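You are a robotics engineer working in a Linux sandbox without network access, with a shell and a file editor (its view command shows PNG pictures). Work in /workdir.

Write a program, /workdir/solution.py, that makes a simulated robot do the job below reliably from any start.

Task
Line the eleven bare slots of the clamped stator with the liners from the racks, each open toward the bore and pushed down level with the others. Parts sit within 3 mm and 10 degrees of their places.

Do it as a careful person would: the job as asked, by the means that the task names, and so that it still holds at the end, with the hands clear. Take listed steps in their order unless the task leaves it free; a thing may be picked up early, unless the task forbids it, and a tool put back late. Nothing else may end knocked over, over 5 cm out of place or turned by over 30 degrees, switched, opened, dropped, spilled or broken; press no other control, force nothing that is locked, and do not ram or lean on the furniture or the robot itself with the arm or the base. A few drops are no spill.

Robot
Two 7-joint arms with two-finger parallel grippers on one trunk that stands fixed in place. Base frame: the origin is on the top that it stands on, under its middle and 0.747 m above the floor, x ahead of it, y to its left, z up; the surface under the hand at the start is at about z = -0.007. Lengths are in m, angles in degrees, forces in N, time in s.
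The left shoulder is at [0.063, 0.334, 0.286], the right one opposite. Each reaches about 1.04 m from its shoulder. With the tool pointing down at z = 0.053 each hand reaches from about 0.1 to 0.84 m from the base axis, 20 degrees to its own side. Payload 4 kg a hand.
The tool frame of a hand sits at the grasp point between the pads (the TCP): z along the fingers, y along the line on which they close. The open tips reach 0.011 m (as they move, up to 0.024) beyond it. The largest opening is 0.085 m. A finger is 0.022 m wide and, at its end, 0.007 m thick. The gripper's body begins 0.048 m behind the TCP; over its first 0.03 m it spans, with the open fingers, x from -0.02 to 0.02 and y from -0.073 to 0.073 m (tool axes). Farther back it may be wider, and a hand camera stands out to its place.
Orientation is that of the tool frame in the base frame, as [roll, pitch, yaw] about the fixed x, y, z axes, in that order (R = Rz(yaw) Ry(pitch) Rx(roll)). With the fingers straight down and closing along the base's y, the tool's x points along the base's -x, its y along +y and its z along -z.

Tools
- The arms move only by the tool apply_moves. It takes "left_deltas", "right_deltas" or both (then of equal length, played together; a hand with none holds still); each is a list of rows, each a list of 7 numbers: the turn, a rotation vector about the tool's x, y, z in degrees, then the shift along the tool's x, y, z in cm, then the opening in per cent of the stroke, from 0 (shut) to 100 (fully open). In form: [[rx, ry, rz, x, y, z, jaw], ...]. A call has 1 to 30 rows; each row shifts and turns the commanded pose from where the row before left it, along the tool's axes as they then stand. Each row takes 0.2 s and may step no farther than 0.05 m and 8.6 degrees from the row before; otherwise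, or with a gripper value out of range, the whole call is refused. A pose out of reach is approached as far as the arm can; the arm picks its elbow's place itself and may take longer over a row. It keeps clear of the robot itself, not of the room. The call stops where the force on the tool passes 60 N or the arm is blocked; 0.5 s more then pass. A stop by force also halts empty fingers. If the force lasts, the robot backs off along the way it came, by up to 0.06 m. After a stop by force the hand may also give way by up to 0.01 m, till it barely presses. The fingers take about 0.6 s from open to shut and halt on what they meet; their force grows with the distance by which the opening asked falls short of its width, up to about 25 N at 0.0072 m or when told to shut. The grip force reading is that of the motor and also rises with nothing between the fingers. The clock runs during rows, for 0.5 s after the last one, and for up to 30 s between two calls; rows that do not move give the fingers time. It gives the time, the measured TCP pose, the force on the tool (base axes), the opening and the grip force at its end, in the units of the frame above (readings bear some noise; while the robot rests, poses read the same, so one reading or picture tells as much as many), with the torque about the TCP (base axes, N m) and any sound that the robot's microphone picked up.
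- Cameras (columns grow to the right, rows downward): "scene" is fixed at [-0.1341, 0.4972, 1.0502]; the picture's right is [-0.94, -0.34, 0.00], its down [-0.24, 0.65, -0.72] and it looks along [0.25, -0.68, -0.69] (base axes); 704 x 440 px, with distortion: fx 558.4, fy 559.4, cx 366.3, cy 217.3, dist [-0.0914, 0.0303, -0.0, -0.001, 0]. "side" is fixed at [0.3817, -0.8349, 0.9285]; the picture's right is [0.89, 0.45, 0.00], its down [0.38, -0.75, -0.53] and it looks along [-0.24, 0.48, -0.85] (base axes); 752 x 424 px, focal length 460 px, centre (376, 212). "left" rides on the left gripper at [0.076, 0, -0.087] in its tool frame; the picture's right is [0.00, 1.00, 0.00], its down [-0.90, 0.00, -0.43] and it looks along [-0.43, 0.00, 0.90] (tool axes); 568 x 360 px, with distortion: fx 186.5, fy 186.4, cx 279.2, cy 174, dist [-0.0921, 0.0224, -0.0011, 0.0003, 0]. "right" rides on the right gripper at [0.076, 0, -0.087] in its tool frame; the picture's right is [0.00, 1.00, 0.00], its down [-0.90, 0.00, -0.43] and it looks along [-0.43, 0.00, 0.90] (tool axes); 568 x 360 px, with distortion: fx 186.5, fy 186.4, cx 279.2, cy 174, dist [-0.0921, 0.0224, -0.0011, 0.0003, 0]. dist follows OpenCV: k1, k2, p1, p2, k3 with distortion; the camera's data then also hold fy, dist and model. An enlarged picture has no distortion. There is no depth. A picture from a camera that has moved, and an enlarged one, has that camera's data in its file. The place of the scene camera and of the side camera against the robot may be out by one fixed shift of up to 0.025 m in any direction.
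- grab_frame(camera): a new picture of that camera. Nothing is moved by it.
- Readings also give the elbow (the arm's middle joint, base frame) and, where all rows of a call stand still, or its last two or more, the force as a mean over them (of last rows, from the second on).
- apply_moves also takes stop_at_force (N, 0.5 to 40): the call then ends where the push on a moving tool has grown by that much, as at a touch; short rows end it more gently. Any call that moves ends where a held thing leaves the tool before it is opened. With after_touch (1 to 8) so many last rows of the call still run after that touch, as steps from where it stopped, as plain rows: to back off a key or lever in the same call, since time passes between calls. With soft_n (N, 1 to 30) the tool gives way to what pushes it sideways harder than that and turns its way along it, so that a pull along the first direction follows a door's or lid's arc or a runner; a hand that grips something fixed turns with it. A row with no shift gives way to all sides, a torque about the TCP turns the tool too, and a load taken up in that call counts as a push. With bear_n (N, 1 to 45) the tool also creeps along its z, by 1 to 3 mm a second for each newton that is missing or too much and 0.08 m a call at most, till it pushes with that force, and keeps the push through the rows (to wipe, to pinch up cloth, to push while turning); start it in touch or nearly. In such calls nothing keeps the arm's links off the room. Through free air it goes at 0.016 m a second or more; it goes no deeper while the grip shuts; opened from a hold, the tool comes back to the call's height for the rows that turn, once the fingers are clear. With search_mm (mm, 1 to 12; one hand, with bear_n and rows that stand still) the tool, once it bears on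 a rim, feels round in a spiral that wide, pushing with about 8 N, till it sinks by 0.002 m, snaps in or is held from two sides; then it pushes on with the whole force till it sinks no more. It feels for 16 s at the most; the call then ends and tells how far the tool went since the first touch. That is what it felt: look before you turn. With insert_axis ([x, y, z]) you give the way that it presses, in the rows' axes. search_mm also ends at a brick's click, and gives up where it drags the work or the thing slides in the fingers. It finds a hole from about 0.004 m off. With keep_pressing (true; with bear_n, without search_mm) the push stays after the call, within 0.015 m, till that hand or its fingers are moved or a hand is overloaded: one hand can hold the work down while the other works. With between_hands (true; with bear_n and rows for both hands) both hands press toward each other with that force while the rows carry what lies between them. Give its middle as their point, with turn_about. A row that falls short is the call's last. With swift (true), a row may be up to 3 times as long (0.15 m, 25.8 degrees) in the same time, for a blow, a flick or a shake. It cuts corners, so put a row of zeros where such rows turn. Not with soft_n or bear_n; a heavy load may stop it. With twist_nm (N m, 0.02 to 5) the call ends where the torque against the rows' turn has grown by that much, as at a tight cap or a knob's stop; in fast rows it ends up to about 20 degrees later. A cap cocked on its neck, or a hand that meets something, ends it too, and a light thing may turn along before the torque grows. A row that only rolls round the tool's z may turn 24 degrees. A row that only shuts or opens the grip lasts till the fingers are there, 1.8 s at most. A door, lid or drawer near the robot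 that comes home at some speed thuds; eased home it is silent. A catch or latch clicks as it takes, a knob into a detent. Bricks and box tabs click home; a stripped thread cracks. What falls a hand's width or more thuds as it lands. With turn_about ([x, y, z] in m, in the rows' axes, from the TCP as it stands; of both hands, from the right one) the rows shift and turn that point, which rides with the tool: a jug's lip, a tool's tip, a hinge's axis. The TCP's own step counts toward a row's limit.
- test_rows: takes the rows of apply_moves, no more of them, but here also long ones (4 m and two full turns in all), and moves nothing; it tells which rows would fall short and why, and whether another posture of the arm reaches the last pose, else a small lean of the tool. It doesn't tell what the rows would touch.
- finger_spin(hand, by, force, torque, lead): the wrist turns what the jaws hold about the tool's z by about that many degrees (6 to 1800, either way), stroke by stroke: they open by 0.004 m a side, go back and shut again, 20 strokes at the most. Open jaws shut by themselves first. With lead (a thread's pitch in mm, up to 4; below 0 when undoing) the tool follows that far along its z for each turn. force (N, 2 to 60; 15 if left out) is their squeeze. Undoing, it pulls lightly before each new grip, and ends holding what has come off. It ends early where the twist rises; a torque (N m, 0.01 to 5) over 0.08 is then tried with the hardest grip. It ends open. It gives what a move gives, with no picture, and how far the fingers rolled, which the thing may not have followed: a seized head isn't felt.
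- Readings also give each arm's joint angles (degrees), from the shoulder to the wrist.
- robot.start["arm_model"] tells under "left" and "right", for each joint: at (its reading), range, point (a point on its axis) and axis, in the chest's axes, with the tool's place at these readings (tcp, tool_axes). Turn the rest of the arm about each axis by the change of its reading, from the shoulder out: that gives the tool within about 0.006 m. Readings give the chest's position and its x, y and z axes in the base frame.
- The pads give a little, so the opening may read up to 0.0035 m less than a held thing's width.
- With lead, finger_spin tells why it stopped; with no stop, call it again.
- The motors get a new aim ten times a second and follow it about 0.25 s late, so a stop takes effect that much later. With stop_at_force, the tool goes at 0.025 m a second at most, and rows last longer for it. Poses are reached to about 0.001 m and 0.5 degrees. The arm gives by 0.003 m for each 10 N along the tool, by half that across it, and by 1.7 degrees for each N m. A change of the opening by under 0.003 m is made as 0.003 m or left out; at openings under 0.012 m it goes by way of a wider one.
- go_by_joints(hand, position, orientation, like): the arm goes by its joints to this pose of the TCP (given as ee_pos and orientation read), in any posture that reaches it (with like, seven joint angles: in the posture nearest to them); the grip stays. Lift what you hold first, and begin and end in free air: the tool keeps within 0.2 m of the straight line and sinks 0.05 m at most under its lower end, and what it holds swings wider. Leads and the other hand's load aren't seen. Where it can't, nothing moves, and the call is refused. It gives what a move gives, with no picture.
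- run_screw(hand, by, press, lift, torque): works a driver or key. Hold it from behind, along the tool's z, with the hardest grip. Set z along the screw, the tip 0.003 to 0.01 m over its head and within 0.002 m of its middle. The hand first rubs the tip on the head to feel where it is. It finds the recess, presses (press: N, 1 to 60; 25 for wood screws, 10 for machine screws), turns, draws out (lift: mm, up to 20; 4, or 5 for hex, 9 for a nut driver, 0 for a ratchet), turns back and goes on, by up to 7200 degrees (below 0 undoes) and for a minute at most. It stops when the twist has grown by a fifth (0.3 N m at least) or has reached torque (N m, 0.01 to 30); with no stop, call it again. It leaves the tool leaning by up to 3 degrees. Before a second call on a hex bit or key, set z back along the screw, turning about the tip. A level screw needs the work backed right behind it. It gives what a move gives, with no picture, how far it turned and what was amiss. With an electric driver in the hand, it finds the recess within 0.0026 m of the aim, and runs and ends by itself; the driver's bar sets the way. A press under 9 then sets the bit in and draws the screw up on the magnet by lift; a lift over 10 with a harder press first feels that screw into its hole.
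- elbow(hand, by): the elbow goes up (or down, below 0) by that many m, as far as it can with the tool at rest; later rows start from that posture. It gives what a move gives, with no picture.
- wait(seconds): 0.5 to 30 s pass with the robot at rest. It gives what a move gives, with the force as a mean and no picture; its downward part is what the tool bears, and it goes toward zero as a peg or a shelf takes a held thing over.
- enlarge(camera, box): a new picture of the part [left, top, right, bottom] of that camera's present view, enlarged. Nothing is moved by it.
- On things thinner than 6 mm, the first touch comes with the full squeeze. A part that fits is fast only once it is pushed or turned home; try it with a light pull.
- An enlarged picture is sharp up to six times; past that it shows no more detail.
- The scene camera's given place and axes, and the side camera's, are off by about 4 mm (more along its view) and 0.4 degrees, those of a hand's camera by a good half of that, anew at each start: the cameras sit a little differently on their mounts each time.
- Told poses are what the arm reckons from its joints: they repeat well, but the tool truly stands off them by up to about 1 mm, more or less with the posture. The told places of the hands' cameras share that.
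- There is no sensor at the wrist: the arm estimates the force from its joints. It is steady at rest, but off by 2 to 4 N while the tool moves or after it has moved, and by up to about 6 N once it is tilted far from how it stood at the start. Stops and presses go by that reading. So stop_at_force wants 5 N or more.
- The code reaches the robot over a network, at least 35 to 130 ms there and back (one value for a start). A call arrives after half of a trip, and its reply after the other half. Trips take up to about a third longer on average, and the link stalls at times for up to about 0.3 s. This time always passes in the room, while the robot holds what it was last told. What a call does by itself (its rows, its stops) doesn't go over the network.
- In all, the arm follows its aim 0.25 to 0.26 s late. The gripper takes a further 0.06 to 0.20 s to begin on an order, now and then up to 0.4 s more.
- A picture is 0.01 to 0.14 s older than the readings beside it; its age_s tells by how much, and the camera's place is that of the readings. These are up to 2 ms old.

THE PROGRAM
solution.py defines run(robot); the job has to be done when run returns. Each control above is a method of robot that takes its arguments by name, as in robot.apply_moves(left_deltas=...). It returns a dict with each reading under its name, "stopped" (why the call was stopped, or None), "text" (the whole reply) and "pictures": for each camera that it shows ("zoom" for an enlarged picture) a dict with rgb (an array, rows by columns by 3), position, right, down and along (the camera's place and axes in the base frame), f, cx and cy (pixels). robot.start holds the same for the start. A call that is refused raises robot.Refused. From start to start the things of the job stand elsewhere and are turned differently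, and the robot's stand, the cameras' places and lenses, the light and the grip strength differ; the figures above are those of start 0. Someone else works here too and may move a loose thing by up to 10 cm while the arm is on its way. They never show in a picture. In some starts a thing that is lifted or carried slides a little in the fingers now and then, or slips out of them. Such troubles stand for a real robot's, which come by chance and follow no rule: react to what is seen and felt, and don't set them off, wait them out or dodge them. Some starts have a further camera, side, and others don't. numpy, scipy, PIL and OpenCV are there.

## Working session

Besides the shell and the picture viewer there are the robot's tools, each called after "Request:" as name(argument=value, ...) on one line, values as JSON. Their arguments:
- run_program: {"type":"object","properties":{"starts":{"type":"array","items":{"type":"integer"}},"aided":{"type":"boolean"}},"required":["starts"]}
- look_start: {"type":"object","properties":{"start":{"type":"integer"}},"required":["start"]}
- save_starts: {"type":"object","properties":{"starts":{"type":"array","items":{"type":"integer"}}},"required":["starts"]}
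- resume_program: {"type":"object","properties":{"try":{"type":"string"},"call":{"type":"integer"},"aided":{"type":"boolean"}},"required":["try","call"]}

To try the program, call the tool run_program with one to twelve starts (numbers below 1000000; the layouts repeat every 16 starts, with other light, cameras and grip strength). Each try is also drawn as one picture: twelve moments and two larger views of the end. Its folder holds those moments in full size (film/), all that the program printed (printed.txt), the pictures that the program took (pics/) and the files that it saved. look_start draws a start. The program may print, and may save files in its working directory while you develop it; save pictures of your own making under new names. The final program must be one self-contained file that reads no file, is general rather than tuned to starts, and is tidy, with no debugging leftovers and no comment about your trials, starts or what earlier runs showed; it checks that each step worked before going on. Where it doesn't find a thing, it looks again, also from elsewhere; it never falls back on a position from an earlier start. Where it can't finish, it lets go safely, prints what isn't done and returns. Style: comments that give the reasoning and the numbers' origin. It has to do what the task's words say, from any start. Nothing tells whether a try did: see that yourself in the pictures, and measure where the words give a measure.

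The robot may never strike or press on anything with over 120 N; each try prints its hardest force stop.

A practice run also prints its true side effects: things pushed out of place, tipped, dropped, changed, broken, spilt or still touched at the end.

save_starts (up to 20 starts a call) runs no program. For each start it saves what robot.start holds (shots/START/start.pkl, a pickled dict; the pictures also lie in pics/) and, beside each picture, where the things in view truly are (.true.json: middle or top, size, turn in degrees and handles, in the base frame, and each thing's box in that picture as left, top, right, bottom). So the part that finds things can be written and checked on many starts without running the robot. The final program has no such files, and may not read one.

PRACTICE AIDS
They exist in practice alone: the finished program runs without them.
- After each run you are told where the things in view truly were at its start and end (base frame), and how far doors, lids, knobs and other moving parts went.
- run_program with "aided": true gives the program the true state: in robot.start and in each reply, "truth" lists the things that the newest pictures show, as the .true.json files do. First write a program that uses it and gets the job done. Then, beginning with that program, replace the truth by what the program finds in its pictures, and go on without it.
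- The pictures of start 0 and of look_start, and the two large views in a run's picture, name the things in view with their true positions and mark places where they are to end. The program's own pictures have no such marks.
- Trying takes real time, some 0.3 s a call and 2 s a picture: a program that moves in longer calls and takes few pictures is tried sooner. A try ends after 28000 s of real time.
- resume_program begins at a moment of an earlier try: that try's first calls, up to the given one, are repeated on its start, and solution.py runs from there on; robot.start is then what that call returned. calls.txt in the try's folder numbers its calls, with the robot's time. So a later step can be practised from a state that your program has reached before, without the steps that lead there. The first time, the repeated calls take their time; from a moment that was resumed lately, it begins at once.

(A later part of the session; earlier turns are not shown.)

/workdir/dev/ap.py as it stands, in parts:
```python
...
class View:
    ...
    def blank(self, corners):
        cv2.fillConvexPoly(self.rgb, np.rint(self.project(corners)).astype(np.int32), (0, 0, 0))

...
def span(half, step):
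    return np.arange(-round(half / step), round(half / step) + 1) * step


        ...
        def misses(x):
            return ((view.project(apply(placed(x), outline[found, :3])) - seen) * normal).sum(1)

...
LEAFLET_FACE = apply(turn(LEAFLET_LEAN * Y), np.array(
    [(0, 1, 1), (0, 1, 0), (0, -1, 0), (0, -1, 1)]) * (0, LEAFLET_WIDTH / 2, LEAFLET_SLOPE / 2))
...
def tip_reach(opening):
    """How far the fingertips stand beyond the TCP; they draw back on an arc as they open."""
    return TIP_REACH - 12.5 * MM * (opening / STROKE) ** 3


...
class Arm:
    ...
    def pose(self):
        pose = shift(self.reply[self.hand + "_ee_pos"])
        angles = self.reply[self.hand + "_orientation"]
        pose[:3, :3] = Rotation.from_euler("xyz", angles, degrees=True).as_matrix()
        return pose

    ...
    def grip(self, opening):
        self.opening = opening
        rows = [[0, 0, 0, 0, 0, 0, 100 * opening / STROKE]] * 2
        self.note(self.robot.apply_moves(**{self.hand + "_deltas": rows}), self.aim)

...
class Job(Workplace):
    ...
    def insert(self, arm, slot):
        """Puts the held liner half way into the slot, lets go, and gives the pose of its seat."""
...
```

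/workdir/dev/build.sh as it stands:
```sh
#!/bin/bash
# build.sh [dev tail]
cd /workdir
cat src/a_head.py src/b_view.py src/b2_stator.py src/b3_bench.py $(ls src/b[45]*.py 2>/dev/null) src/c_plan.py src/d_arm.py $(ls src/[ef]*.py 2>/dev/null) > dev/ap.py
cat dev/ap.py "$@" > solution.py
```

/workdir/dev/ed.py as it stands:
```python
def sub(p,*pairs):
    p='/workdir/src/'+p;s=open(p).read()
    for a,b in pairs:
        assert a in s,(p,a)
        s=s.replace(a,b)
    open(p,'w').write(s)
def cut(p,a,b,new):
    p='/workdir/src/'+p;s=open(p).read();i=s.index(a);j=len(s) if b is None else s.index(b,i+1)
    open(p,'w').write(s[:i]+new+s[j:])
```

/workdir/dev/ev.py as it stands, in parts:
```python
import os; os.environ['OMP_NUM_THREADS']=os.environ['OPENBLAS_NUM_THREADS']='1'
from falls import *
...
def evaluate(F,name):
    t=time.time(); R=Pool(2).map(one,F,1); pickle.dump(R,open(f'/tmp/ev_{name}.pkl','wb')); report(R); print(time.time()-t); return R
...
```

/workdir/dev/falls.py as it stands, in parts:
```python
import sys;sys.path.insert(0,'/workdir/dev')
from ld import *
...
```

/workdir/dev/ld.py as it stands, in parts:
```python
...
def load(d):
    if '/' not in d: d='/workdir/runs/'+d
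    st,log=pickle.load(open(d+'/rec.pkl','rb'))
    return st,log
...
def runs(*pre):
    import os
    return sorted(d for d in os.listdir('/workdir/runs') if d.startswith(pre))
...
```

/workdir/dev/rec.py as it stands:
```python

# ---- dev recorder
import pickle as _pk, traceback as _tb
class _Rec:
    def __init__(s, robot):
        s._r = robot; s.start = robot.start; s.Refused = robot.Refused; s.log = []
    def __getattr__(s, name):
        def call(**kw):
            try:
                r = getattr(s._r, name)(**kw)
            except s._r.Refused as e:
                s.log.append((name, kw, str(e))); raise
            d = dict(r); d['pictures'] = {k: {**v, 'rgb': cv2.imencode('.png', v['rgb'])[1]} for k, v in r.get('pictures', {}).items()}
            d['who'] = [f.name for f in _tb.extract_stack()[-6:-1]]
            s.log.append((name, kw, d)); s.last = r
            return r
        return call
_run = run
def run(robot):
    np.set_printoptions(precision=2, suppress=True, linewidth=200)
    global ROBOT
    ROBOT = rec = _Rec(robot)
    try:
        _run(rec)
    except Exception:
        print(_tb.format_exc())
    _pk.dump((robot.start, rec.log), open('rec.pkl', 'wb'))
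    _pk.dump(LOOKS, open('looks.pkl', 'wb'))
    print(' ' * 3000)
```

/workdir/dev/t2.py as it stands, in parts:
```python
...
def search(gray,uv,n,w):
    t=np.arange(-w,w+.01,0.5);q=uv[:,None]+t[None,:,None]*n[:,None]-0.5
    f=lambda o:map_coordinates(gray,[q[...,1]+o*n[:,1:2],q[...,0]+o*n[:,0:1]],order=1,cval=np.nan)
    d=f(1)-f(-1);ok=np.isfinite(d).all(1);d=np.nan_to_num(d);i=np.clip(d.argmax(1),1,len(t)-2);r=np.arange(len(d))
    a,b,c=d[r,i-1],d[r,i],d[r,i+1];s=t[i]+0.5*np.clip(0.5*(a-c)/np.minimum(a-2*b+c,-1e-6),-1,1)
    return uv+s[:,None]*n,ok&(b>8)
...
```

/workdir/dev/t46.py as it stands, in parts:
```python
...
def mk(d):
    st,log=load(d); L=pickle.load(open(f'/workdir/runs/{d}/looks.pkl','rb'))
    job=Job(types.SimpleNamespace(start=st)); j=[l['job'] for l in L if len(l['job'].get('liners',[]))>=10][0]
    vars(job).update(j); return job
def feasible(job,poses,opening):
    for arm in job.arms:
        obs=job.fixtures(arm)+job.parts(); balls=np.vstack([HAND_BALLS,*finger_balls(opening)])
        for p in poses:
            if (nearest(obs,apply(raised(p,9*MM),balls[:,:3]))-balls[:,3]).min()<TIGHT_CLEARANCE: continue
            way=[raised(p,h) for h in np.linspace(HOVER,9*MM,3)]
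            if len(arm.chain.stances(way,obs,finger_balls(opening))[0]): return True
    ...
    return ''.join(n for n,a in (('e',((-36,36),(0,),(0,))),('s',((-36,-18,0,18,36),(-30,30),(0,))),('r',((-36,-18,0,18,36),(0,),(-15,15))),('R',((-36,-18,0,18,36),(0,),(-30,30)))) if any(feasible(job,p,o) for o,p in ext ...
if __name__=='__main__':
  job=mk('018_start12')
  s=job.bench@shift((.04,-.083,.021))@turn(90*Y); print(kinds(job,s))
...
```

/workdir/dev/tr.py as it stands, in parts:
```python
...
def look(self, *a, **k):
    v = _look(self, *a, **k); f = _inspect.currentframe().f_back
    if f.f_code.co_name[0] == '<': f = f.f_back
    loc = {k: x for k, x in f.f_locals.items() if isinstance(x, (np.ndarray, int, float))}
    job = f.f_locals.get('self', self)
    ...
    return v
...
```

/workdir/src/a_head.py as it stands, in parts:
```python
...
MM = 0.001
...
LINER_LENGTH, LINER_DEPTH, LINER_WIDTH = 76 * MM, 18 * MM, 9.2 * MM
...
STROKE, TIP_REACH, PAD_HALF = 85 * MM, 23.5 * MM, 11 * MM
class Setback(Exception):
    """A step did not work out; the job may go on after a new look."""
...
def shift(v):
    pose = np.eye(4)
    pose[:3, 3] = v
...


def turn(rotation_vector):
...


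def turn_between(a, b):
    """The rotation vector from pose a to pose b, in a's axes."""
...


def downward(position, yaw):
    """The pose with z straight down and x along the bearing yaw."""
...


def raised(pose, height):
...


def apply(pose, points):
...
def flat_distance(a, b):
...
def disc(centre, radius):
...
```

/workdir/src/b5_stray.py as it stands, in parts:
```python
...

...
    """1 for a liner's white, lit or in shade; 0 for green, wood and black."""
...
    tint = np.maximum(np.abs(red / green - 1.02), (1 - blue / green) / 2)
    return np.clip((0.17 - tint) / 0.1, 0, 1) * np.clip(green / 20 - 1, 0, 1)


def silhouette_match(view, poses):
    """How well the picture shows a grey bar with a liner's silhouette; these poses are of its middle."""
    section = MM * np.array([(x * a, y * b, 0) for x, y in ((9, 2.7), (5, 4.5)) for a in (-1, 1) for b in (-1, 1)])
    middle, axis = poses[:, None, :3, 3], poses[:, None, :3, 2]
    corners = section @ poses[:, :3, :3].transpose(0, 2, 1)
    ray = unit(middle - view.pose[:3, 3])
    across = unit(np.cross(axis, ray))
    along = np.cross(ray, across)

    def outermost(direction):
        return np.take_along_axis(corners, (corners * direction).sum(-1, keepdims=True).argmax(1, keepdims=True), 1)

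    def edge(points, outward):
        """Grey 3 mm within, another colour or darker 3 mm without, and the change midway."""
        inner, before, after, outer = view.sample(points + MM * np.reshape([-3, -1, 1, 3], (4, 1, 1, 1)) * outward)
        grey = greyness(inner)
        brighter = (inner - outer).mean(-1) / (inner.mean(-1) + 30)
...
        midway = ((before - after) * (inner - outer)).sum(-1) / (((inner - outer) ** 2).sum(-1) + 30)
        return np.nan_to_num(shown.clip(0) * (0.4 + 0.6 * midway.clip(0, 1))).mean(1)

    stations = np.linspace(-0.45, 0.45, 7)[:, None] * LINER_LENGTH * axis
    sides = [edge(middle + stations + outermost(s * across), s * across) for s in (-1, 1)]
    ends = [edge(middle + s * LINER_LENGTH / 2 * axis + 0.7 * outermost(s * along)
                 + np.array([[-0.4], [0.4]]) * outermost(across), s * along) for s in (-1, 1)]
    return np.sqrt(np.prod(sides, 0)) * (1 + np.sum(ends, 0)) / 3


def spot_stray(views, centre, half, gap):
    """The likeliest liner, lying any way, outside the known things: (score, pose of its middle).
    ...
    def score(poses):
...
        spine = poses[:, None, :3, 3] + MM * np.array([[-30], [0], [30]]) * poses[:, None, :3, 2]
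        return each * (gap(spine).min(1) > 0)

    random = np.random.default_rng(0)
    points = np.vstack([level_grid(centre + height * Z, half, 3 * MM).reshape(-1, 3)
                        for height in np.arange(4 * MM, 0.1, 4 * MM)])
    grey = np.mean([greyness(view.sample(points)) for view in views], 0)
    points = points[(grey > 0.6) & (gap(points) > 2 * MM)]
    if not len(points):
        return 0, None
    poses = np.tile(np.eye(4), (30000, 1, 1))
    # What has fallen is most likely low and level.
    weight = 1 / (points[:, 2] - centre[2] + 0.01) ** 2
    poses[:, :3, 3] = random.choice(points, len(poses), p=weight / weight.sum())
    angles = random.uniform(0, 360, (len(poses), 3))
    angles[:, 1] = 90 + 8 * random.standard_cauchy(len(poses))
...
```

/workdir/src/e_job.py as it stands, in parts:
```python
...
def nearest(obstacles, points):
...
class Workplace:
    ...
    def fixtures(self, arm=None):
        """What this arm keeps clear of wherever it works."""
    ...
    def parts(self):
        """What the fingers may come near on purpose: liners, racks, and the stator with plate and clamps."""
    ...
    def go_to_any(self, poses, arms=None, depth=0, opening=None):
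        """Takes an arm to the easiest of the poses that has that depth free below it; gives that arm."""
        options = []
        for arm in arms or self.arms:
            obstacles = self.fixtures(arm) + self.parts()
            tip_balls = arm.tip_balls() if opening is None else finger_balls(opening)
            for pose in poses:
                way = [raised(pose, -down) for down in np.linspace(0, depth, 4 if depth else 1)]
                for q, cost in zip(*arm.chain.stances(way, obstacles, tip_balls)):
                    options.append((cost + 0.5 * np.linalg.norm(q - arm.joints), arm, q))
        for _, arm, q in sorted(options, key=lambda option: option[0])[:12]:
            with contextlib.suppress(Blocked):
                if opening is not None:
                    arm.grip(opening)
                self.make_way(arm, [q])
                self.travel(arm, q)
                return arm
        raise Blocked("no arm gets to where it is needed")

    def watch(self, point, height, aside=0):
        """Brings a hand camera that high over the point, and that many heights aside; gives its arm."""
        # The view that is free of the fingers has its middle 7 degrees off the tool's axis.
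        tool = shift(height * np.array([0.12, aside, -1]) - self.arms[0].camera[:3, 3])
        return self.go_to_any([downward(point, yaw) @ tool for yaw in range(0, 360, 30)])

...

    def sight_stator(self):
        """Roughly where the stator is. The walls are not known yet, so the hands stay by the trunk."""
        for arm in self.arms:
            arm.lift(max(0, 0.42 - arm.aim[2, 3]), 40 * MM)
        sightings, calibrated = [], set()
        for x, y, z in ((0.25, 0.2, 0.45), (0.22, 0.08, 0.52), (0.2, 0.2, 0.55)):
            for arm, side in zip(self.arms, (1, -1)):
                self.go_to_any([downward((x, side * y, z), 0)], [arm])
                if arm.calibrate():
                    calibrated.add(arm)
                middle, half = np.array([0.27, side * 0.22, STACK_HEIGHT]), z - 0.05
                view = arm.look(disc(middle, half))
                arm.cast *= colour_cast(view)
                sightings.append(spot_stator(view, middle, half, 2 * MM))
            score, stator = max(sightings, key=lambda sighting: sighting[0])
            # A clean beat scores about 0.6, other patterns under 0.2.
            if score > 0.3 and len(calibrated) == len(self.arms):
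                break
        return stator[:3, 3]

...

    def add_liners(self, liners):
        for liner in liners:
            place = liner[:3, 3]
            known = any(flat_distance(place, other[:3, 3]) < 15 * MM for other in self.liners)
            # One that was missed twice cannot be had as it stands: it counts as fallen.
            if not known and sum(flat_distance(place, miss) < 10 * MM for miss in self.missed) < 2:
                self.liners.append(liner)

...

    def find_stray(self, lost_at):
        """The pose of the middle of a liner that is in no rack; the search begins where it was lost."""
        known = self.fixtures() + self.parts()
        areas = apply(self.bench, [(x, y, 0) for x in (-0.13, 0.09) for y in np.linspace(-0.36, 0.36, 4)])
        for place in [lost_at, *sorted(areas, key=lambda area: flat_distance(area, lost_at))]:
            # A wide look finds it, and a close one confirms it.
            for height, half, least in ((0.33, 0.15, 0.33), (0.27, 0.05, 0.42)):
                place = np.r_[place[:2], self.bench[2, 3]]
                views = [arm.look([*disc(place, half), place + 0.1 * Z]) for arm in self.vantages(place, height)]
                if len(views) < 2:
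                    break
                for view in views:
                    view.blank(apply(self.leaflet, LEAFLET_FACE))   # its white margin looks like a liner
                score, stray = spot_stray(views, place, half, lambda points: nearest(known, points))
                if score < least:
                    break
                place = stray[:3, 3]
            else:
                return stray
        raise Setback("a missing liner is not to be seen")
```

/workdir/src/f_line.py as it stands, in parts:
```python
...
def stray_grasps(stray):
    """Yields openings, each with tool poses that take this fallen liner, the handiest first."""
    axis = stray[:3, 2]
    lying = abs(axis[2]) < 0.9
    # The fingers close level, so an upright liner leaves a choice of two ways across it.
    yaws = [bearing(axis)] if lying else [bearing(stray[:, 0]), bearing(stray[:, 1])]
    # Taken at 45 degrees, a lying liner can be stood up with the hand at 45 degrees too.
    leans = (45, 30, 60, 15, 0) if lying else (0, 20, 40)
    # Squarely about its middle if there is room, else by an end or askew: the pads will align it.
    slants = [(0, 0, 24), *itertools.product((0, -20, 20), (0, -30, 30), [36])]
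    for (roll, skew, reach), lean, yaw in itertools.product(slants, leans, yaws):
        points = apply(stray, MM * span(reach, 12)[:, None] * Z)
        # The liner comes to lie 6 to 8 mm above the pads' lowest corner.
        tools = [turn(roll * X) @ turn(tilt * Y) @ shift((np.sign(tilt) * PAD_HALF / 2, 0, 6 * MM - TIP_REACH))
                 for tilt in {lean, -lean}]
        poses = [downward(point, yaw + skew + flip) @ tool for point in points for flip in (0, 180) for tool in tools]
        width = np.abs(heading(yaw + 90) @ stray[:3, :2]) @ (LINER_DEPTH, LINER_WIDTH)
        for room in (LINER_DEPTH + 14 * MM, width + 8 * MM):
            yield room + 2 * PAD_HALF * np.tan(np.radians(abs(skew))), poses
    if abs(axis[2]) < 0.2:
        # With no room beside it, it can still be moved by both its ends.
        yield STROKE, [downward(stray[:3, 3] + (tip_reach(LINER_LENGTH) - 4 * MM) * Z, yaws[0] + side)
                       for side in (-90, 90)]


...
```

View /workdir/pics/m.png

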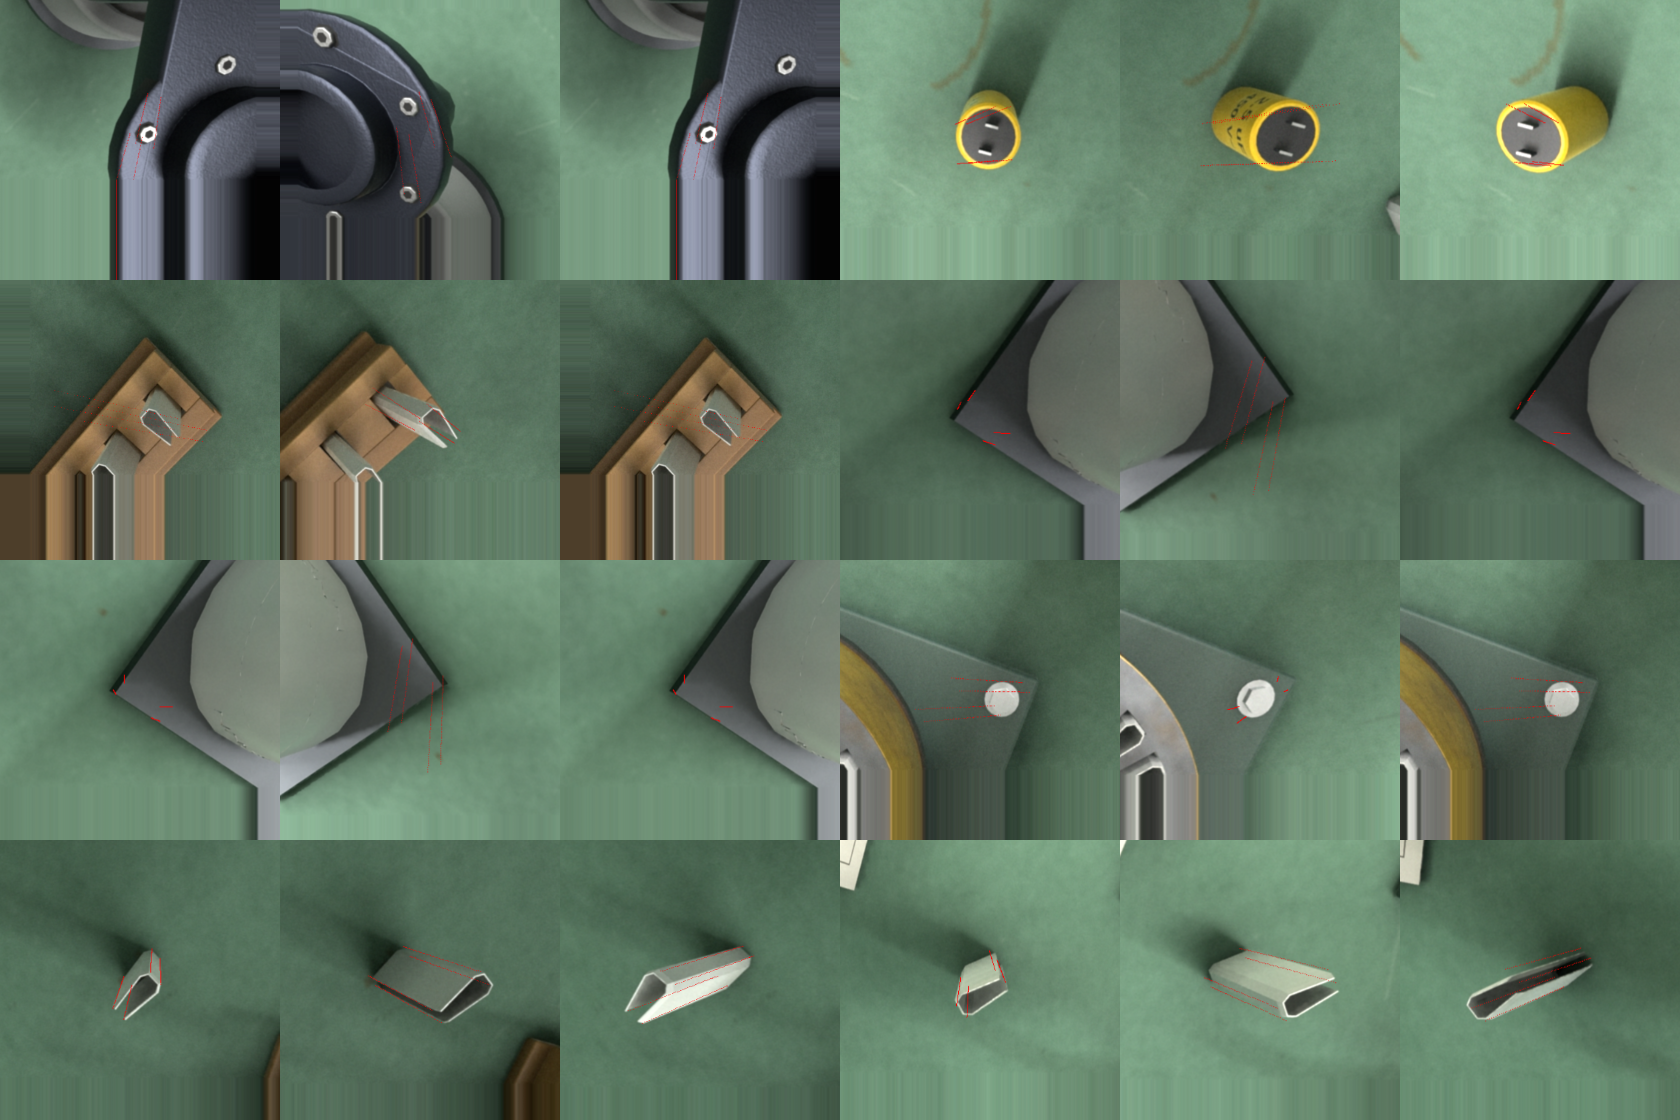

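```bash
cd /workdir && cat > /tmp/e8.py <<'E'
import sys,re; sys.path.insert(0,'/workdir/dev')
from ed import *
cut('b5_stray.py','def greyness(rgb):','def silhouette_match','''def greyness(rgb):
    """1 for grey, about 0.5 for a white wall in the bench's green light; 0 for bench, wood and black."""
    red, green, blue = np.moveaxis(np.nan_to_num(rgb) + 1, -1, 0)
    tint = np.maximum(np.abs(red / green - 1.01), np.abs(blue / green - 0.95) / 1.5)
    return np.clip((0.2 - tint) / 0.14, 0, 1) * np.clip(green / 10 - 1, 0, 1)


''')
sub('b5_stray.py',('''        shown = np.maximum(grey - greyness(outer), grey * np.tanh(3 * brighter))
''','''        shown = np.maximum(2 * (grey - greyness(outer)), np.minimum(2 * grey, 1) * np.tanh(3 * brighter))
'''),('shown.clip(0) *','shown.clip(0, 1) *'),
('''        each = np.mean([silhouette_match(view, poses) for view in views], 0)
''','''        # The views have to agree, but something may hide the liner in one: a geometric mean with a floor.
        each = np.exp(np.mean([np.log(silhouette_match(view, poses) + 0.1) for view in views], 0)) - 0.1
'''),('grey > 0.6','grey > 0.45'))
E
python /tmp/e8.py && dev/build.sh dev/tr.py dev/rec.py; cd dev; cat > t54.py <<'E'
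from ev import *
B=pickle.load(open('/tmp/ev_base.pkl','rb'))
hit=lambda x:x['e']<9 and abs(x['a'])<15
F=[x['f'] for x in B if (hit(x) and x['s']<(.4 if x['up'] else .55)) or (not hit(x) and (x['pos'] or x['s']>.3))]
print(len(F)); evaluate(F,sys.argv[1])
E
timeout 570 python t54.py a
```

```text
59
wide 38 hits 18 err [2.3  4.92] [0.63 2.89]
 low hits 15/8_0626:0.31 15/17_0548:0.35 18/12_0204:0.35 20/43_0270:0.37 20/43_0596:0.39 20/42_0422:0.50
 low upright 15/8_0583:0.51 15/8_0201:0.53 15/17_0374:0.55 15/17_0386:0.57
 missed 15/8_0329:0.32 15/8_0605:0.33 15/8_0642:0.25 18/12_0780:0.22 20/43_0084:0.42
 false 15/8_0630:0.40 15/8_0339:0.37 15/8_0379:0.36 15/17_0145:0.36 15/8_0350:0.36 15/8_0615:0.35
close 21 hits 10 err [2.53 4.47] [ 1.32 13.02]
 low hits 18/12_0210:0.36 18/12_0682:0.41 20/43_0090:0.41 18/12_0222:0.44 15/8_0700:0.51 15/8_0541:0.59
 low upright 15/17_0380:0.57 15/8_0310:0.59
 missed 20/43_0489:0.43 20/43_0695:0.36
 false 20/43_0644:0.43 15/8_0620:0.41 15/8_0385:0.38 15/17_0149:0.31 20/42_0699:0.30 18/12_0797:0.28
86.44584131240845
```

```bash
cd /workdir && cat > /tmp/e9.py <<'E'
import sys,re; sys.path.insert(0,'/workdir/dev')
from ed import *
cut('e_job.py','    def watch(self, point','    def sight_stator(self):','''    def watch(self, point, height, side=None):
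        """Brings a hand camera that high over the point, or 20 degrees off toward that side; gives its arm."""
        ways = [(yaw, 0) for yaw in range(0, 360, 30)] if side is None else [
            (side + 90 * sign + play, 0.36 * sign) for sign in (-1, 1) for play in (-25, 0, 25)]
        # The view that is free of the fingers is wide, and has its middle 7 degrees off the tool's axis.
        return self.go_to_any([downward(point, yaw) @ shift(height * np.array([0.12, aside, -1]))
                               @ shift(-self.arms[0].camera[:3, 3]) for yaw, aside in ways])

    def vantages(self, point, height):
        """Yields an arm with its camera over the point, then on three sides of it, where one gets there."""
        for side in (None, 0, 120, 240):
            with contextlib.suppress(Blocked):
                yield self.watch(point, height, side)

''')
sub('e_job.py',('''    def add_liners(self, liners):
''','''    def misses(self, pose):
        return sum(flat_distance(pose[:3, 3], place) < 10 * MM for place in self.missed)

    def add_liners(self, liners):
'''),('''            place = liner[:3, 3]
            known = any(flat_distance(place, other''','''            known = any(flat_distance(liner[:3, 3], other'''),
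('sum(flat_distance(place, miss) < 10 * MM for miss in self.missed) < 2','self.misses(liner) < 2'))
cut('e_job.py','    def find_stray(self, lost_at):',None,'''    def search(self, place, half, height):
        """The likeliest liner within half of this place, other than the known ones: (score, pose)."""
        place, known = np.r_[place[:2], self.bench[2, 3]], self.fixtures() + self.parts()
        views = [arm.look([*disc(place, half), *disc(place + 0.1 * Z, half / 2)])
                 for arm in self.vantages(place, height)]
        if len(views) < 2:
            return 0, None
        for view in views:
            view.blank(apply(self.leaflet, LEAFLET_FACE))   # its white margin looks like a liner
        return spot_stray(views, place, half, lambda points: nearest(known, points))

    def find_stray(self, lost_at):
        """The pose of the middle of a liner that is in no rack; the search begins where it was lost."""
        areas = apply(self.bench, [(x, y, 0) for x in (-0.13, 0.09) for y in np.linspace(-0.36, 0.36, 4)])
        # One in plain view scores over 0.5. One that is half hidden may score 0.35, and so may a bolt.
        best, found = 0.3, None
        for place in [lost_at, *sorted(areas, key=lambda area: flat_distance(area, lost_at))]:
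            score, stray = self.search(place, 0.15, 0.33)
            if score > best - 0.05:
                score, stray = self.search(stray[:3, 3], 0.05, 0.27)
            if score > best and score - 0.05 * self.misses(stray) > best:
                best, found = score - 0.05 * self.misses(stray), stray
            if best > 0.5:
                break
        if found is None:
            raise Setback("a missing liner is not to be seen")
        return found


''')
sub('b5_stray.py',('''        # The views have to agree, but something may hide the liner in one: a geometric mean with a floor.
        each = np.exp(np.mean([np.log(silhouette_match(view, poses) + 0.1) for view in views], 0)) - 0.1
''','''        # Three views have to agree, hence a geometric mean; something may hide the liner in a fourth.
        each = np.sort([silhouette_match(view, poses) for view in views], 0)[-3:]
        mean = np.exp(np.log(each + 0.1).mean(0)) - 0.1
'''),('return each * (gap','return mean * (gap'))
sub('f_line.py',('''            arm.grip(opening)
            raise Setback("the fingers missed''','''            arm.grip(opening)
            self.missed.append(stray[:3, 3])
            raise Setback("the fingers missed'''),
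('''        yield STROKE, [downward(stray[:3, 3] + (tip_reach(LINER_LENGTH) - 4 * MM) * Z, yaws[0] + side)
                       for side in (-90, 90)]
''','''        for skew, lean in itertools.product((0, -12, 12), (0, -15, 15, -30, 30)):
            yield STROKE, [downward(stray[:3, 3], yaws[0] + skew + side) @ turn(lean * Y)
                           @ shift((x, 0, 4 * MM - tip_reach(LINER_LENGTH)))
                           for side in (-90, 90) for x in span(8 * MM, 4 * MM)]
'''))
E
python /tmp/e9.py && dev/build.sh dev/tr.py dev/rec.py; cd dev; cat > t47.py <<'E'
import os; os.environ['OMP_NUM_THREADS']=os.environ['OPENBLAS_NUM_THREADS']='1'
from t46 import *
from multiprocessing import Pool
def one(d):
    job=mk(d); rng=np.random.default_rng(int(d[9:])); B=np.linalg.inv(job.bench); n=0; out=[]
    while n<40:
        p=np.r_[rng.normal(0.085,.045),rng.choice([-1,1])*rng.normal(.11,.06),0]; side=rng.random()<.7; yaw=rng.uniform(0,180)
        s=job.bench@shift(p+(4.5 if side else 9)*MM*Z)@turn(yaw*Z)@turn(90*Y)@turn(90*side*Z)
        if abs(p[0])<.095 and abs(p[1])<.11: s=raised(s,.012)
        pts=apply(s,[(x*side,0,z) for x in(-.0045,.0045) for z in span(34*MM,4.25*MM)])
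        if np.linalg.norm(p)<.08 or nearest(job.parts()+job.fixtures(),pts).min()<4.4*MM: continue
        n+=1
        if not any(feasible(job,p,o) for o,p in stray_grasps(s)): out.append((*(p[:2]*1e3).astype(int).tolist(),round(yaw),int(side)))
    return d[9:],((B@job.leaflet)[:2,3]*1e3).astype(int),turn_between(job.bench,job.leaflet)[2].round(),out
if __name__=='__main__':
    R=Pool(2).map(one,runs('019','020')+['018_start8','018_start12'],1)
    for r in R: print(*r)
    print(sum(len(r[3]) for r in R)/40/len(R))
E
timeout 550 python t47.py
```

```text
32 [161  74] 0.0 []
33 [171  24] 14.0 []
34 [161 -96] 3.0 []
35 [146  73] -2.0 []
36 [ 180 -123] -0.0 []
37 [174 101] 11.0 []
38 [160  26] 12.0 [(53, 88, 136, 1), (46, 67, 148, 0)]
39 [132  56] 3.0 []
41 [138 153] -9.0 []
42 [123  64] 0.0 [(48, 73, 149, 1)]
43 [181 -46] 11.0 []
45 [144  16] 6.0 []
46 [123  63] -3.0 []
47 [152  21] 2.0 []
8 [195 -62] -1.0 []
12 [143 -87] 12.0 []
0.0046875
```

```bash
cd /workdir; grep -m1 thud runs/020_start4[23]/printed.txt | cut -c1-100; grep "put 240" runs/020_start47/printed.txt
```

```text
runs/020_start42/printed.txt:   !! 170 292.8 move<travel<line_slots<work None [1.9, 0.7, 0.3] 0.016 
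runs/020_start43/printed.txt:   !! 61 126.0 move<travel<line_slots<work None [-1.6, 0.3, 1.0] 0.016 
  put 240 15.0 [0.06 0.24 0.01]
```

```bash
cd /workdir/dev; python -c "
from ld import *
st,log=load('020_start42')
print([(i,e[2]['who'][-3:]) for i,e in enumerate(log[:70]) if 'bearing_setbacks' in e[2]['who']])"
```

```text
[(60, ['bearing_setbacks', 'lift', 'move']), (61, ['bearing_setbacks', 'lift', 'move'])]
```

Request:
resume_program(try="020_start43", call=64, aided=true)

```text
start 43: the program ran to its end; ended at 128 s after 0 calls; force stops 0; side effects: none; picture: runs/021_start43/film.png
truly, at the start (base frame, m): short slot liner middle [0.038, 0.112, 0.04], turned -30.0 degrees; short slot liner middle [0.066, 0.096, 0.04], turned -30.0 degrees; short slot liner middle [0.094, 0.08, 0.04], turned -30.0 degrees; short slot liner middle [0.121, 0.064, 0.04], turned -30.0 degrees; short slot liner middle [0.149, 0.048, 0.04], turned -30.0 degrees; short slot liner middle [0.177, 0.032, 0.04], turned -30.0 degrees; short slot liner middle [0.392, -0.277, 0.04], turned -59.0 degrees; short slot liner middle [0.409, -0.304, 0.04], turned -59.0 degrees; short slot liner middle [0.425, -0.332, 0.04], turned -59.0 degrees; short slot liner middle [0.442, -0.359, 0.04], turned -59.0 degrees; short slot liner middle [0.458, -0.387, 0.04], turned -59.0 degrees; lining leaflet middle [0.476, 0.027, 0.127], turned -31.0 degrees; short liner rack middle [0.425, -0.332, 0.009], turned -59.0 degrees
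truly, at the end (base frame, m): short slot liner middle [0.038, 0.112, 0.04], turned -30.0 degrees; short slot liner middle [0.066, 0.096, 0.04], turned -30.0 degrees; short slot liner middle [0.094, 0.08, 0.04], turned -30.0 degrees; short slot liner middle [0.121, 0.064, 0.04], turned -30.0 degrees; short slot liner middle [0.254, 0.022, 0.018], turned -27.0 degrees; short slot liner middle [0.306, -0.117, 0.044], turned -42.0 degrees; short slot liner middle [0.392, -0.277, 0.04], turned -59.0 degrees; short slot liner middle [0.409, -0.304, 0.04], turned -59.0 degrees; short slot liner middle [0.425, -0.332, 0.04], turned -59.0 degrees; short slot liner middle [0.442, -0.359, 0.04], turned -59.0 degrees; short slot liner middle [0.458, -0.387, 0.04], turned -59.0 degrees; lining leaflet middle [0.476, 0.027, 0.127], turned -31.0 degrees; long liner rack middle [0.107, 0.072, 0.009], turned -30.0 degrees; short liner rack middle [0.425, -0.332, 0.009], turned -59.0 degrees
```

```bash
cd /workdir && cat runs/021_start43/printed.txt | tail -20; wc -l src/*.py; cat dev/build.sh
```

```text
Traceback (most recent call last):
  File "solution.py", line 1502, in run
    _run(rec)
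    ~~~~^^^^^
  File "solution.py", line 1413, in run
    job, idle_rounds = Job(robot), 0
                       ~~~^^^^^^^
  File "solution.py", line 1194, in __init__
    super().__init__(robot)
    ~~~~~~~~~~~~~~~~^^^^^^^
  File "solution.py", line 914, in __init__
    self.arms = [Arm(robot, hand) for hand in ("left", "right")]
                 ~~~^^^^^^^^^^^^^
  File "solution.py", line 796, in __init__
    self.lens = View(robot.start["pictures"][hand])
                     ~~~~~~~~~~~~~~~~~~~~~~~^^^^^^
KeyError: 'left'

                                                                                                                                                                                                                                                                                                                                                                                                                                                                                                                                                                                                                                                                                                                                                                                                                                                                                                                                                                                                                                                                                                                                                                                                                                                                                                                                                                                                                                                                                                                                                                                                                                                                                                                                                                                                                                                                                                                                          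                                                                                                                                                                                                                                                                                                                                                                                                                                                                                                                                                                                                                                                                                                                                                                                                                                                                                                                                                                                                                                                                                                                                                                              
  134 src/a_head.py
   71 src/b2_stator.py
   40 src/b3_bench.py
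  107 src/b4_liner.py
   80 src/b5_stray.py
  158 src/b_view.py
  181 src/c_plan.py
  132 src/d_arm.py
  232 src/e_job.py
  290 src/f_line.py
 1425 total
#!/bin/bash
# build.sh [dev tail]
cd /workdir
cat src/a_head.py src/b_view.py src/b2_stator.py src/b3_bench.py $(ls src/b[45]*.py 2>/dev/null) src/c_plan.py src/d_arm.py $(ls src/[ef]*.py 2>/dev/null) > dev/ap.py
cat dev/ap.py "$@" > solution.py
```

```bash
cd /workdir && cat src/a_head.py src/b_view.py src/b2_stator.py
```

```text
"""Lines the bare slots of a clamped stator with the liners from the racks.

Lengths are in m and angles in degrees. A pose is a 4 x 4 matrix in the base
frame. A liner's own frame sits in the middle of its upper end, with x toward
its closed back and z down its length: the axes of a tool that holds it from
above with the hand camera behind its back.
"""
import contextlib
import heapq
import itertools

import cv2
import numpy as np
from scipy import ndimage, signal
from scipy.optimize import least_squares, linear_sum_assignment
from scipy.spatial.transform import Rotation

MM = 0.001
X, Y, Z = np.eye(3)

# The parts' sizes, measured in enlarged pictures.
SLOTS, SLOT_STEP = 24, 15.0
SLOTS_TO_LINE = range(-5, 6)   # the eleven bare ones lie in a row; its middle is slot 0
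RING_RADIUS, SLOT_BACK, BORE_RADIUS = 77.4 * MM, 66.85 * MM, 46.6 * MM
TOOTH_WIDTH = 6.5 * MM
SEAT_RADIUS = 57.4 * MM       # a liner's middle, with equal play before and behind it
STACK_HEIGHT = 80 * MM        # the stator's top face over the bench
SEAT_PROUD = 8 * MM           # a seated liner's top over that face
RACKED_HEIGHT = 84 * MM       # a racked liner's top over the bench
LINER_LENGTH, LINER_DEPTH, LINER_WIDTH = 76 * MM, 18 * MM, 9.2 * MM
RACK_LENGTHS, RACK_WIDTH, RACK_HEIGHT = (0.16, 0.192), 0.06, 0.03
LEAFLET_WIDTH, LEAFLET_SLOPE, LEAFLET_LEAN = 0.42, 0.306, 30.0
BENCH_TINT = np.array([0.77, 1, 0.825])   # red, green and blue, against the stator's grey face

# The gripper, from the robot's description.
STROKE, TIP_REACH, PAD_HALF = 85 * MM, 23.5 * MM, 11 * MM


class Setback(Exception):
    """A step did not work out; the job may go on after a new look."""

    def __init__(self, what, place=None):
        super().__init__(what)
        self.place = place   # where a liner may have gone astray


class Blocked(Setback):
    """An arm did not get to where it was sent."""


# ---------------------------------------------------------------- geometry

def unit(v):
    return v / np.maximum(np.linalg.norm(v, axis=-1, keepdims=True), 1e-12)


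def heading(angle):
    a = np.radians(angle)
    return np.stack([np.cos(a), np.sin(a), np.zeros_like(a)], -1)


def bearing(v):
    return np.degrees(np.arctan2(v[1], v[0]))


def shift(v):
    pose = np.eye(4)
    pose[:3, 3] = v
    return pose


def turn(rotation_vector):
    pose = np.eye(4)
    pose[:3, :3] = Rotation.from_rotvec(rotation_vector, degrees=True).as_matrix()
    return pose


def turn_between(a, b):
    """The rotation vector from pose a to pose b, in a's axes."""
    return Rotation.from_matrix(a[:3, :3].T @ b[:3, :3]).as_rotvec(degrees=True)


def downward(position, yaw):
    """The pose with z straight down and x along the bearing yaw."""
    return shift(position) @ turn(yaw * Z) @ turn(180 * X)


def raised(pose, height):
    return shift(height * Z) @ pose


def apply(pose, points):
    return np.asarray(points) @ pose[:3, :3].T + pose[:3, 3]


def flat_distance(a, b):
    return np.linalg.norm((a - b)[..., :2], axis=-1)


def disc(centre, radius):
    return centre + radius * heading(np.arange(0, 360, 10))


def box_distance(pose, half):
    inverse = np.linalg.inv(pose)

    def distance(points):
        d = np.abs(apply(inverse, points)) - half
        return np.linalg.norm(np.maximum(d, 0), axis=-1) + np.minimum(d.max(-1), 0)
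    return distance


def ring_distance(pose, inner, outer, height):
    """An upright tube that reaches that far above and below the pose."""
    section = box_distance(shift((inner + outer) / 2 * X), ((outer - inner) / 2, 1, height))
    return lambda points: section(flat_distance(points, pose[:3, 3])[..., None] * X + (points - pose[:3, 3]) * Z)


def rod_distance(a, b, radius):
    a, span = np.asarray(a), np.subtract(b, a)

    def distance(points):
        t = np.clip(((points - a) * span).sum(-1) / (span * span).sum(-1), 0, 1)
        return np.linalg.norm(points - a - t[..., None] * span, axis=-1) - radius
    return distance


def leaflet_distance(pose):
    """The leaflet is a wedge: a box whose front is cut off by the leaning face."""
    box = box_distance(pose @ shift(0.1 * X), (0.1, LEAFLET_WIDTH / 2, 0.27))
    face = (pose @ turn(LEAFLET_LEAN * Y))[:3, 0]
    return lambda points: np.maximum(box(points), (pose[:3, 3] - points) @ face)


# ---------------------------------------------------------------- pictures

class View:
    """A picture, with the pose of the camera that took it (as told, unless known better)."""

    def __init__(self, picture, pose=None, cast=1):
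        self.rgb = cv2.GaussianBlur(np.divide(picture["rgb"], cast, dtype=np.float32), (0, 0), 0.7)
        if pose is None:
            pose = shift(picture["position"])
            pose[:3, :3] = np.transpose([picture[axis] for axis in ("right", "down", "along")])
        self.pose = pose
        self.focal = np.array([picture["f"], picture.get("fy", picture["f"])])
        self.centre = np.array([picture["cx"], picture["cy"]])
        self.dist = picture.get("dist", np.zeros(5))

    def project(self, points, pose=None):
        local = apply(np.linalg.inv(self.pose if pose is None else pose), points)
        xy = local[..., :2] / np.maximum(local[..., 2:], MM)
        # The lenses' tangential terms are under a pixel, and fine work uses enlargements.
        r2 = (xy * xy).sum(-1, keepdims=True)
        return self.centre + self.focal * xy * (1 + self.dist[0] * r2 + self.dist[1] * r2 * r2)

    def pixels(self, uv, image=None):
        """The image's values at these pixel coordinates; NaN outside it."""
        image = self.rgb if image is None else image
        flat = np.clip(uv.reshape(-1, 2) - 0.5, -9, 9999).astype(np.float32)
        # remap takes no map that is longer than 32767, so fold the list.
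        folded = np.resize(flat, (len(flat) // 512 + 1, 512, 2))
        values = cv2.remap(image, folded, None, cv2.INTER_LINEAR, borderValue=(np.nan,) * 4)
        return values.reshape(-1, *image.shape[2:])[:len(flat)].reshape(uv.shape[:-1] + image.shape[2:])

    def sample(self, points, image=None):
        return self.pixels(self.project(points), image)

    def blank(self, corners):
        cv2.fillConvexPoly(self.rgb, np.rint(self.project(corners)).astype(np.int32), (0, 0, 0))

    def scale(self, point):
        """Pixels to the metre at that point."""
        return self.focal[0] / np.linalg.norm(point - self.pose[:3, 3])


def colour_cast(view):
    """How white would look in this wide view, going by the green bench that fills most of it."""
    tints = ((view.rgb + 1) / (view.rgb[..., 1:2] + 1)).reshape(-1, 3)
    return np.median([BENCH_TINT, *tints[tints[:, 0] < 0.88][::50]], 0) / BENCH_TINT


def level_grid(centre, half, step):
    axes = [np.arange(-round(h / step), round(h / step) + 1) * step for h in np.broadcast_to(half, 2)]
    x, y = np.meshgrid(*axes, indexing="ij")
    return centre + np.stack([x, y, 0 * x], -1)


# An outline has one row for each of its points: the place, the tangent and how it looks.
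STEP, BORDER, RIDGE = range(3)   # brighter to its left; any change of colour; a thin bright line


def polyline(corners, look, spacing=1.0 * MM):
    rows = []
    for a, b in zip(corners[:-1], corners[1:]):
        count = max(1, round(np.linalg.norm(b - a) / spacing))
        rows += [[*(a + (b - a) * (i + 0.5) / count), *unit(b - a), look] for i in range(count)]
    return np.array(rows)


def arc(radius, first, last, look):
    angles = np.linspace(first, last, round(abs(last - first) / 1.5) + 1)
    return polyline(radius * heading(angles), look, np.inf)


def trace(view, outline, poses):
    """Where the outline lies in the picture for a pose (or for several), and its normals."""
    def project(points):
        return view.project(points @ np.swapaxes(poses[..., :3, :3], -1, -2) + poses[..., None, :3, 3])

    uv = project(outline[:, :3])
    tangent = unit(project(outline[:, :3] + 0.1 * MM * outline[:, 3:6]) - uv)
    return uv, tangent[..., ::-1] * (1, -1)


def contrast(view, uv, normal, look, reach=1.5):
    """How strongly the picture shows such a line there, and how bright it is, in grey levels."""
    left, middle, right = (view.pixels(uv + s * reach * normal) for s in (1, 0, -1))
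    step = (left - right).mean(-1)
    border = np.sqrt(((left - right) ** 2).mean(-1))
    # By its weakest colour a white line stands out from green and from wood alike.
    ridge = middle.min(-1) - np.maximum(left.min(-1), right.min(-1))
    strength = np.where(look == STEP, step, np.where(look == BORDER, border, 2 * ridge))
    return np.nan_to_num(strength), np.nan_to_num(middle.mean(-1))


def clarity(view, uv, normal, look, reach=1.5, full=0.15):
    """From 0 for no such line to 1 for one whose contrast is well over full times its brightness."""
    strength, brightness = contrast(view, uv, normal, look, reach)
    return np.tanh(strength.clip(0) / (brightness + 30) / full)   # 30 mutes the grain in the dark


def match(view, outline, poses, **options):
    """For each pose, the share of the outline that the picture shows."""
    return np.concatenate([clarity(view, *trace(view, outline, some), outline[:, 6], **options).mean(1)
                           for some in np.array_split(poses, len(poses) // 2000 + 1)])


def motions(rows):
    """The poses for rows of a shift and a rotation vector."""
    poses = np.tile(np.eye(4), (len(rows), 1, 1))
    poses[:, :3, 3] = rows[:, :3]
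    poses[:, :3, :3] = Rotation.from_rotvec(rows[:, 3:], degrees=True).as_matrix()
    return poses


def variations(pose, **ranges):
    """The pose, varied over all combinations of the ranges x, y, z, rx, ry, rz."""
    axes = [ranges.get(name, [0.0]) for name in ("x", "y", "z", "rx", "ry", "rz")]
    return pose @ motions(np.stack(np.meshgrid(*axes, indexing="ij"), -1).reshape(-1, 6))


def best_match(view, outline, poses, **options):
    return poses[match(view, outline, poses, **options).argmax()]


def span(half, step):
    return np.arange(-round(half / step), round(half / step) + 1) * step


def fit(view, outline, pose, spread, searches, expected=None):
    """Snaps the outline to the picture; gives its pose and the share of it that fits.

    spread is how far the pose may be from the expected one (mm and degrees along its own
    axes); searches are the distances (mm) to look to either side, round by round.
    """
    expected = pose if expected is None else expected

    def placed(x):
        return expected @ shift(x[:3] * MM) @ turn(x[3:])

    x = np.r_[apply(np.linalg.inv(expected), pose[:3, 3]) / MM, turn_between(expected, pose)]
    for search in searches:
        uv, normal = trace(view, outline, placed(x))
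        offsets = span(max(1.5, search * MM * view.scale(pose[:3, 3])), 0.125)
        strength, _ = contrast(view, uv[:, None] + offsets[:, None] * normal[:, None],
                               normal[:, None], outline[:, 6:])
        peak = strength.argmax(1)
        found = (strength.max(1) > 4) & (peak > 0) & (peak < len(offsets) - 1)
        seen, normal = (uv + offsets[peak, None] * normal)[found], normal[found]

        def misses(x):
            return ((view.project(apply(placed(x), outline[found, :3])) - seen) * normal).sum(1)

        # Reweighting drops the points that found some other line.
        weight = np.ones(len(seen))
        for tolerance in (offsets[-1] / 2, offsets[-1] / 4, 0.5):
            weight = 1 / np.hypot(1, misses(x) / max(tolerance, 0.5))
            x = least_squares(lambda x: np.r_[weight * misses(x), x / spread], x, method="lm").x
    return placed(x), np.sum(np.abs(misses(x)) < 0.8) / len(outline)


# ---------------------------------------------------------------- the stator

def mirrored(half):
    """A liner's U, from the corners (mm) of one of its legs."""
    half = MM * np.array(half, float)
    return np.vstack([half * (1, -1, 1), half[::-1]])


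# The middle line of a liner's 0.4 mm wall at its drawn-in end.
RIM_CORNERS = mirrored([(-8.2, 2.26, 0), (5.55, 3.81, 0), (8.05, 2.45, 0)])
RIM = polyline(RIM_CORNERS, RIDGE, 0.8 * MM)


def on_tooth(angle, radius, side):
    return radius * heading(angle) + side * heading(angle + 90)


def slot_outline(slot):
    """The black mouth of a bare slot, in the stator's frame: z up, x toward slot 0."""
    before, after, radii = (slot - 0.5) * SLOT_STEP, (slot + 0.5) * SLOT_STEP, (50 * MM, 66 * MM)
    return np.vstack([polyline([on_tooth(after, r, -TOOTH_WIDTH / 2) for r in radii], STEP, 2 * MM),
                      polyline([on_tooth(before, r, TOOTH_WIDTH / 2) for r in radii[::-1]], STEP, 2 * MM),
                      arc(SLOT_BACK, after - 4, before + 4, STEP)])


def ring_outline(bare):
    """The stator's top face: its outer edge, the teeth's tips and these bare slots."""
    tips = [polyline([on_tooth((slot + 0.5) * SLOT_STEP, BORE_RADIUS, side * 4 * MM) for side in (1, -1)],
                     STEP, 2 * MM) for slot in range(SLOTS)]
    return np.vstack([arc(RING_RADIUS, 0, 360, BORDER), *tips, *map(slot_outline, bare)])


def seat(stator, slot):
    """The pose of a liner that is home in this slot."""
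    angle = slot * SLOT_STEP
    return stator @ downward(SEAT_RADIUS * heading(angle) + SEAT_PROUD * Z, angle)


def spot_stator(view, centre, half, step):
    """The likeliest stator near centre, by the 24-fold beat of its teeth: (score, pose)."""
    grid = level_grid(centre, half, step)
    grey = np.nan_to_num(view.sample(grid).mean(-1)).astype(float)
    around = level_grid(np.zeros(3), SLOT_BACK, step)
    radius = np.linalg.norm(around, axis=-1)
    band = (radius > BORE_RADIUS + 3 * MM) & (radius < SLOT_BACK - MM)
    band = band / band.sum()
    mean, square = (signal.fftconvolve(g, band, "same") for g in (grey, grey ** 2))
    beat = signal.fftconvolve(grey, band * np.exp(1j * SLOTS * np.arctan2(around[..., 1], around[..., 0])), "same")
    score = np.abs(beat) / np.sqrt(np.maximum(square - mean ** 2, 0) + 25)
    best = np.unravel_index(score.argmax(), score.shape)
    # The slots are the beat's dark half.
    return score[best], shift(grid[best]) @ turn(np.angle(-beat[best], deg=True) / SLOTS * Z)


def locate_stator(view, centre):
    """The stator's pose and the share of its outline that fits; its size tells the height."""
    outline = ring_outline([])
    guesses = np.array([spot_stator(view, centre + height * Z, 0.09, 0.7 * MM)[1]
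                        for height in span(21 * MM, 3 * MM)])
    return fit(view, outline, best_match(view, outline, guesses), (10, 10, 10, 0.01, 0.01, 1), (1.5, 1, 0.7))


def lined_scores(view, stator):
    """For each slot: above 0 if a rim shows at the seated height, open toward the bore; else below."""
    play = dict(x=span(MM, 0.25 * MM), y=span(0.8 * MM, 0.2 * MM), rz=span(4, 2))
    rims = np.array([match(view, RIM, variations(seat(stator, slot), **play)).max() for slot in range(SLOTS)])
    # Glare on the face hides a white rim but not a black mouth, so both count.
    mouths = match(view, slot_outline(0), variations(stator, rz=np.arange(SLOTS) * SLOT_STEP), full=0.5)
    return rims - mouths / 2 + 0.1
```

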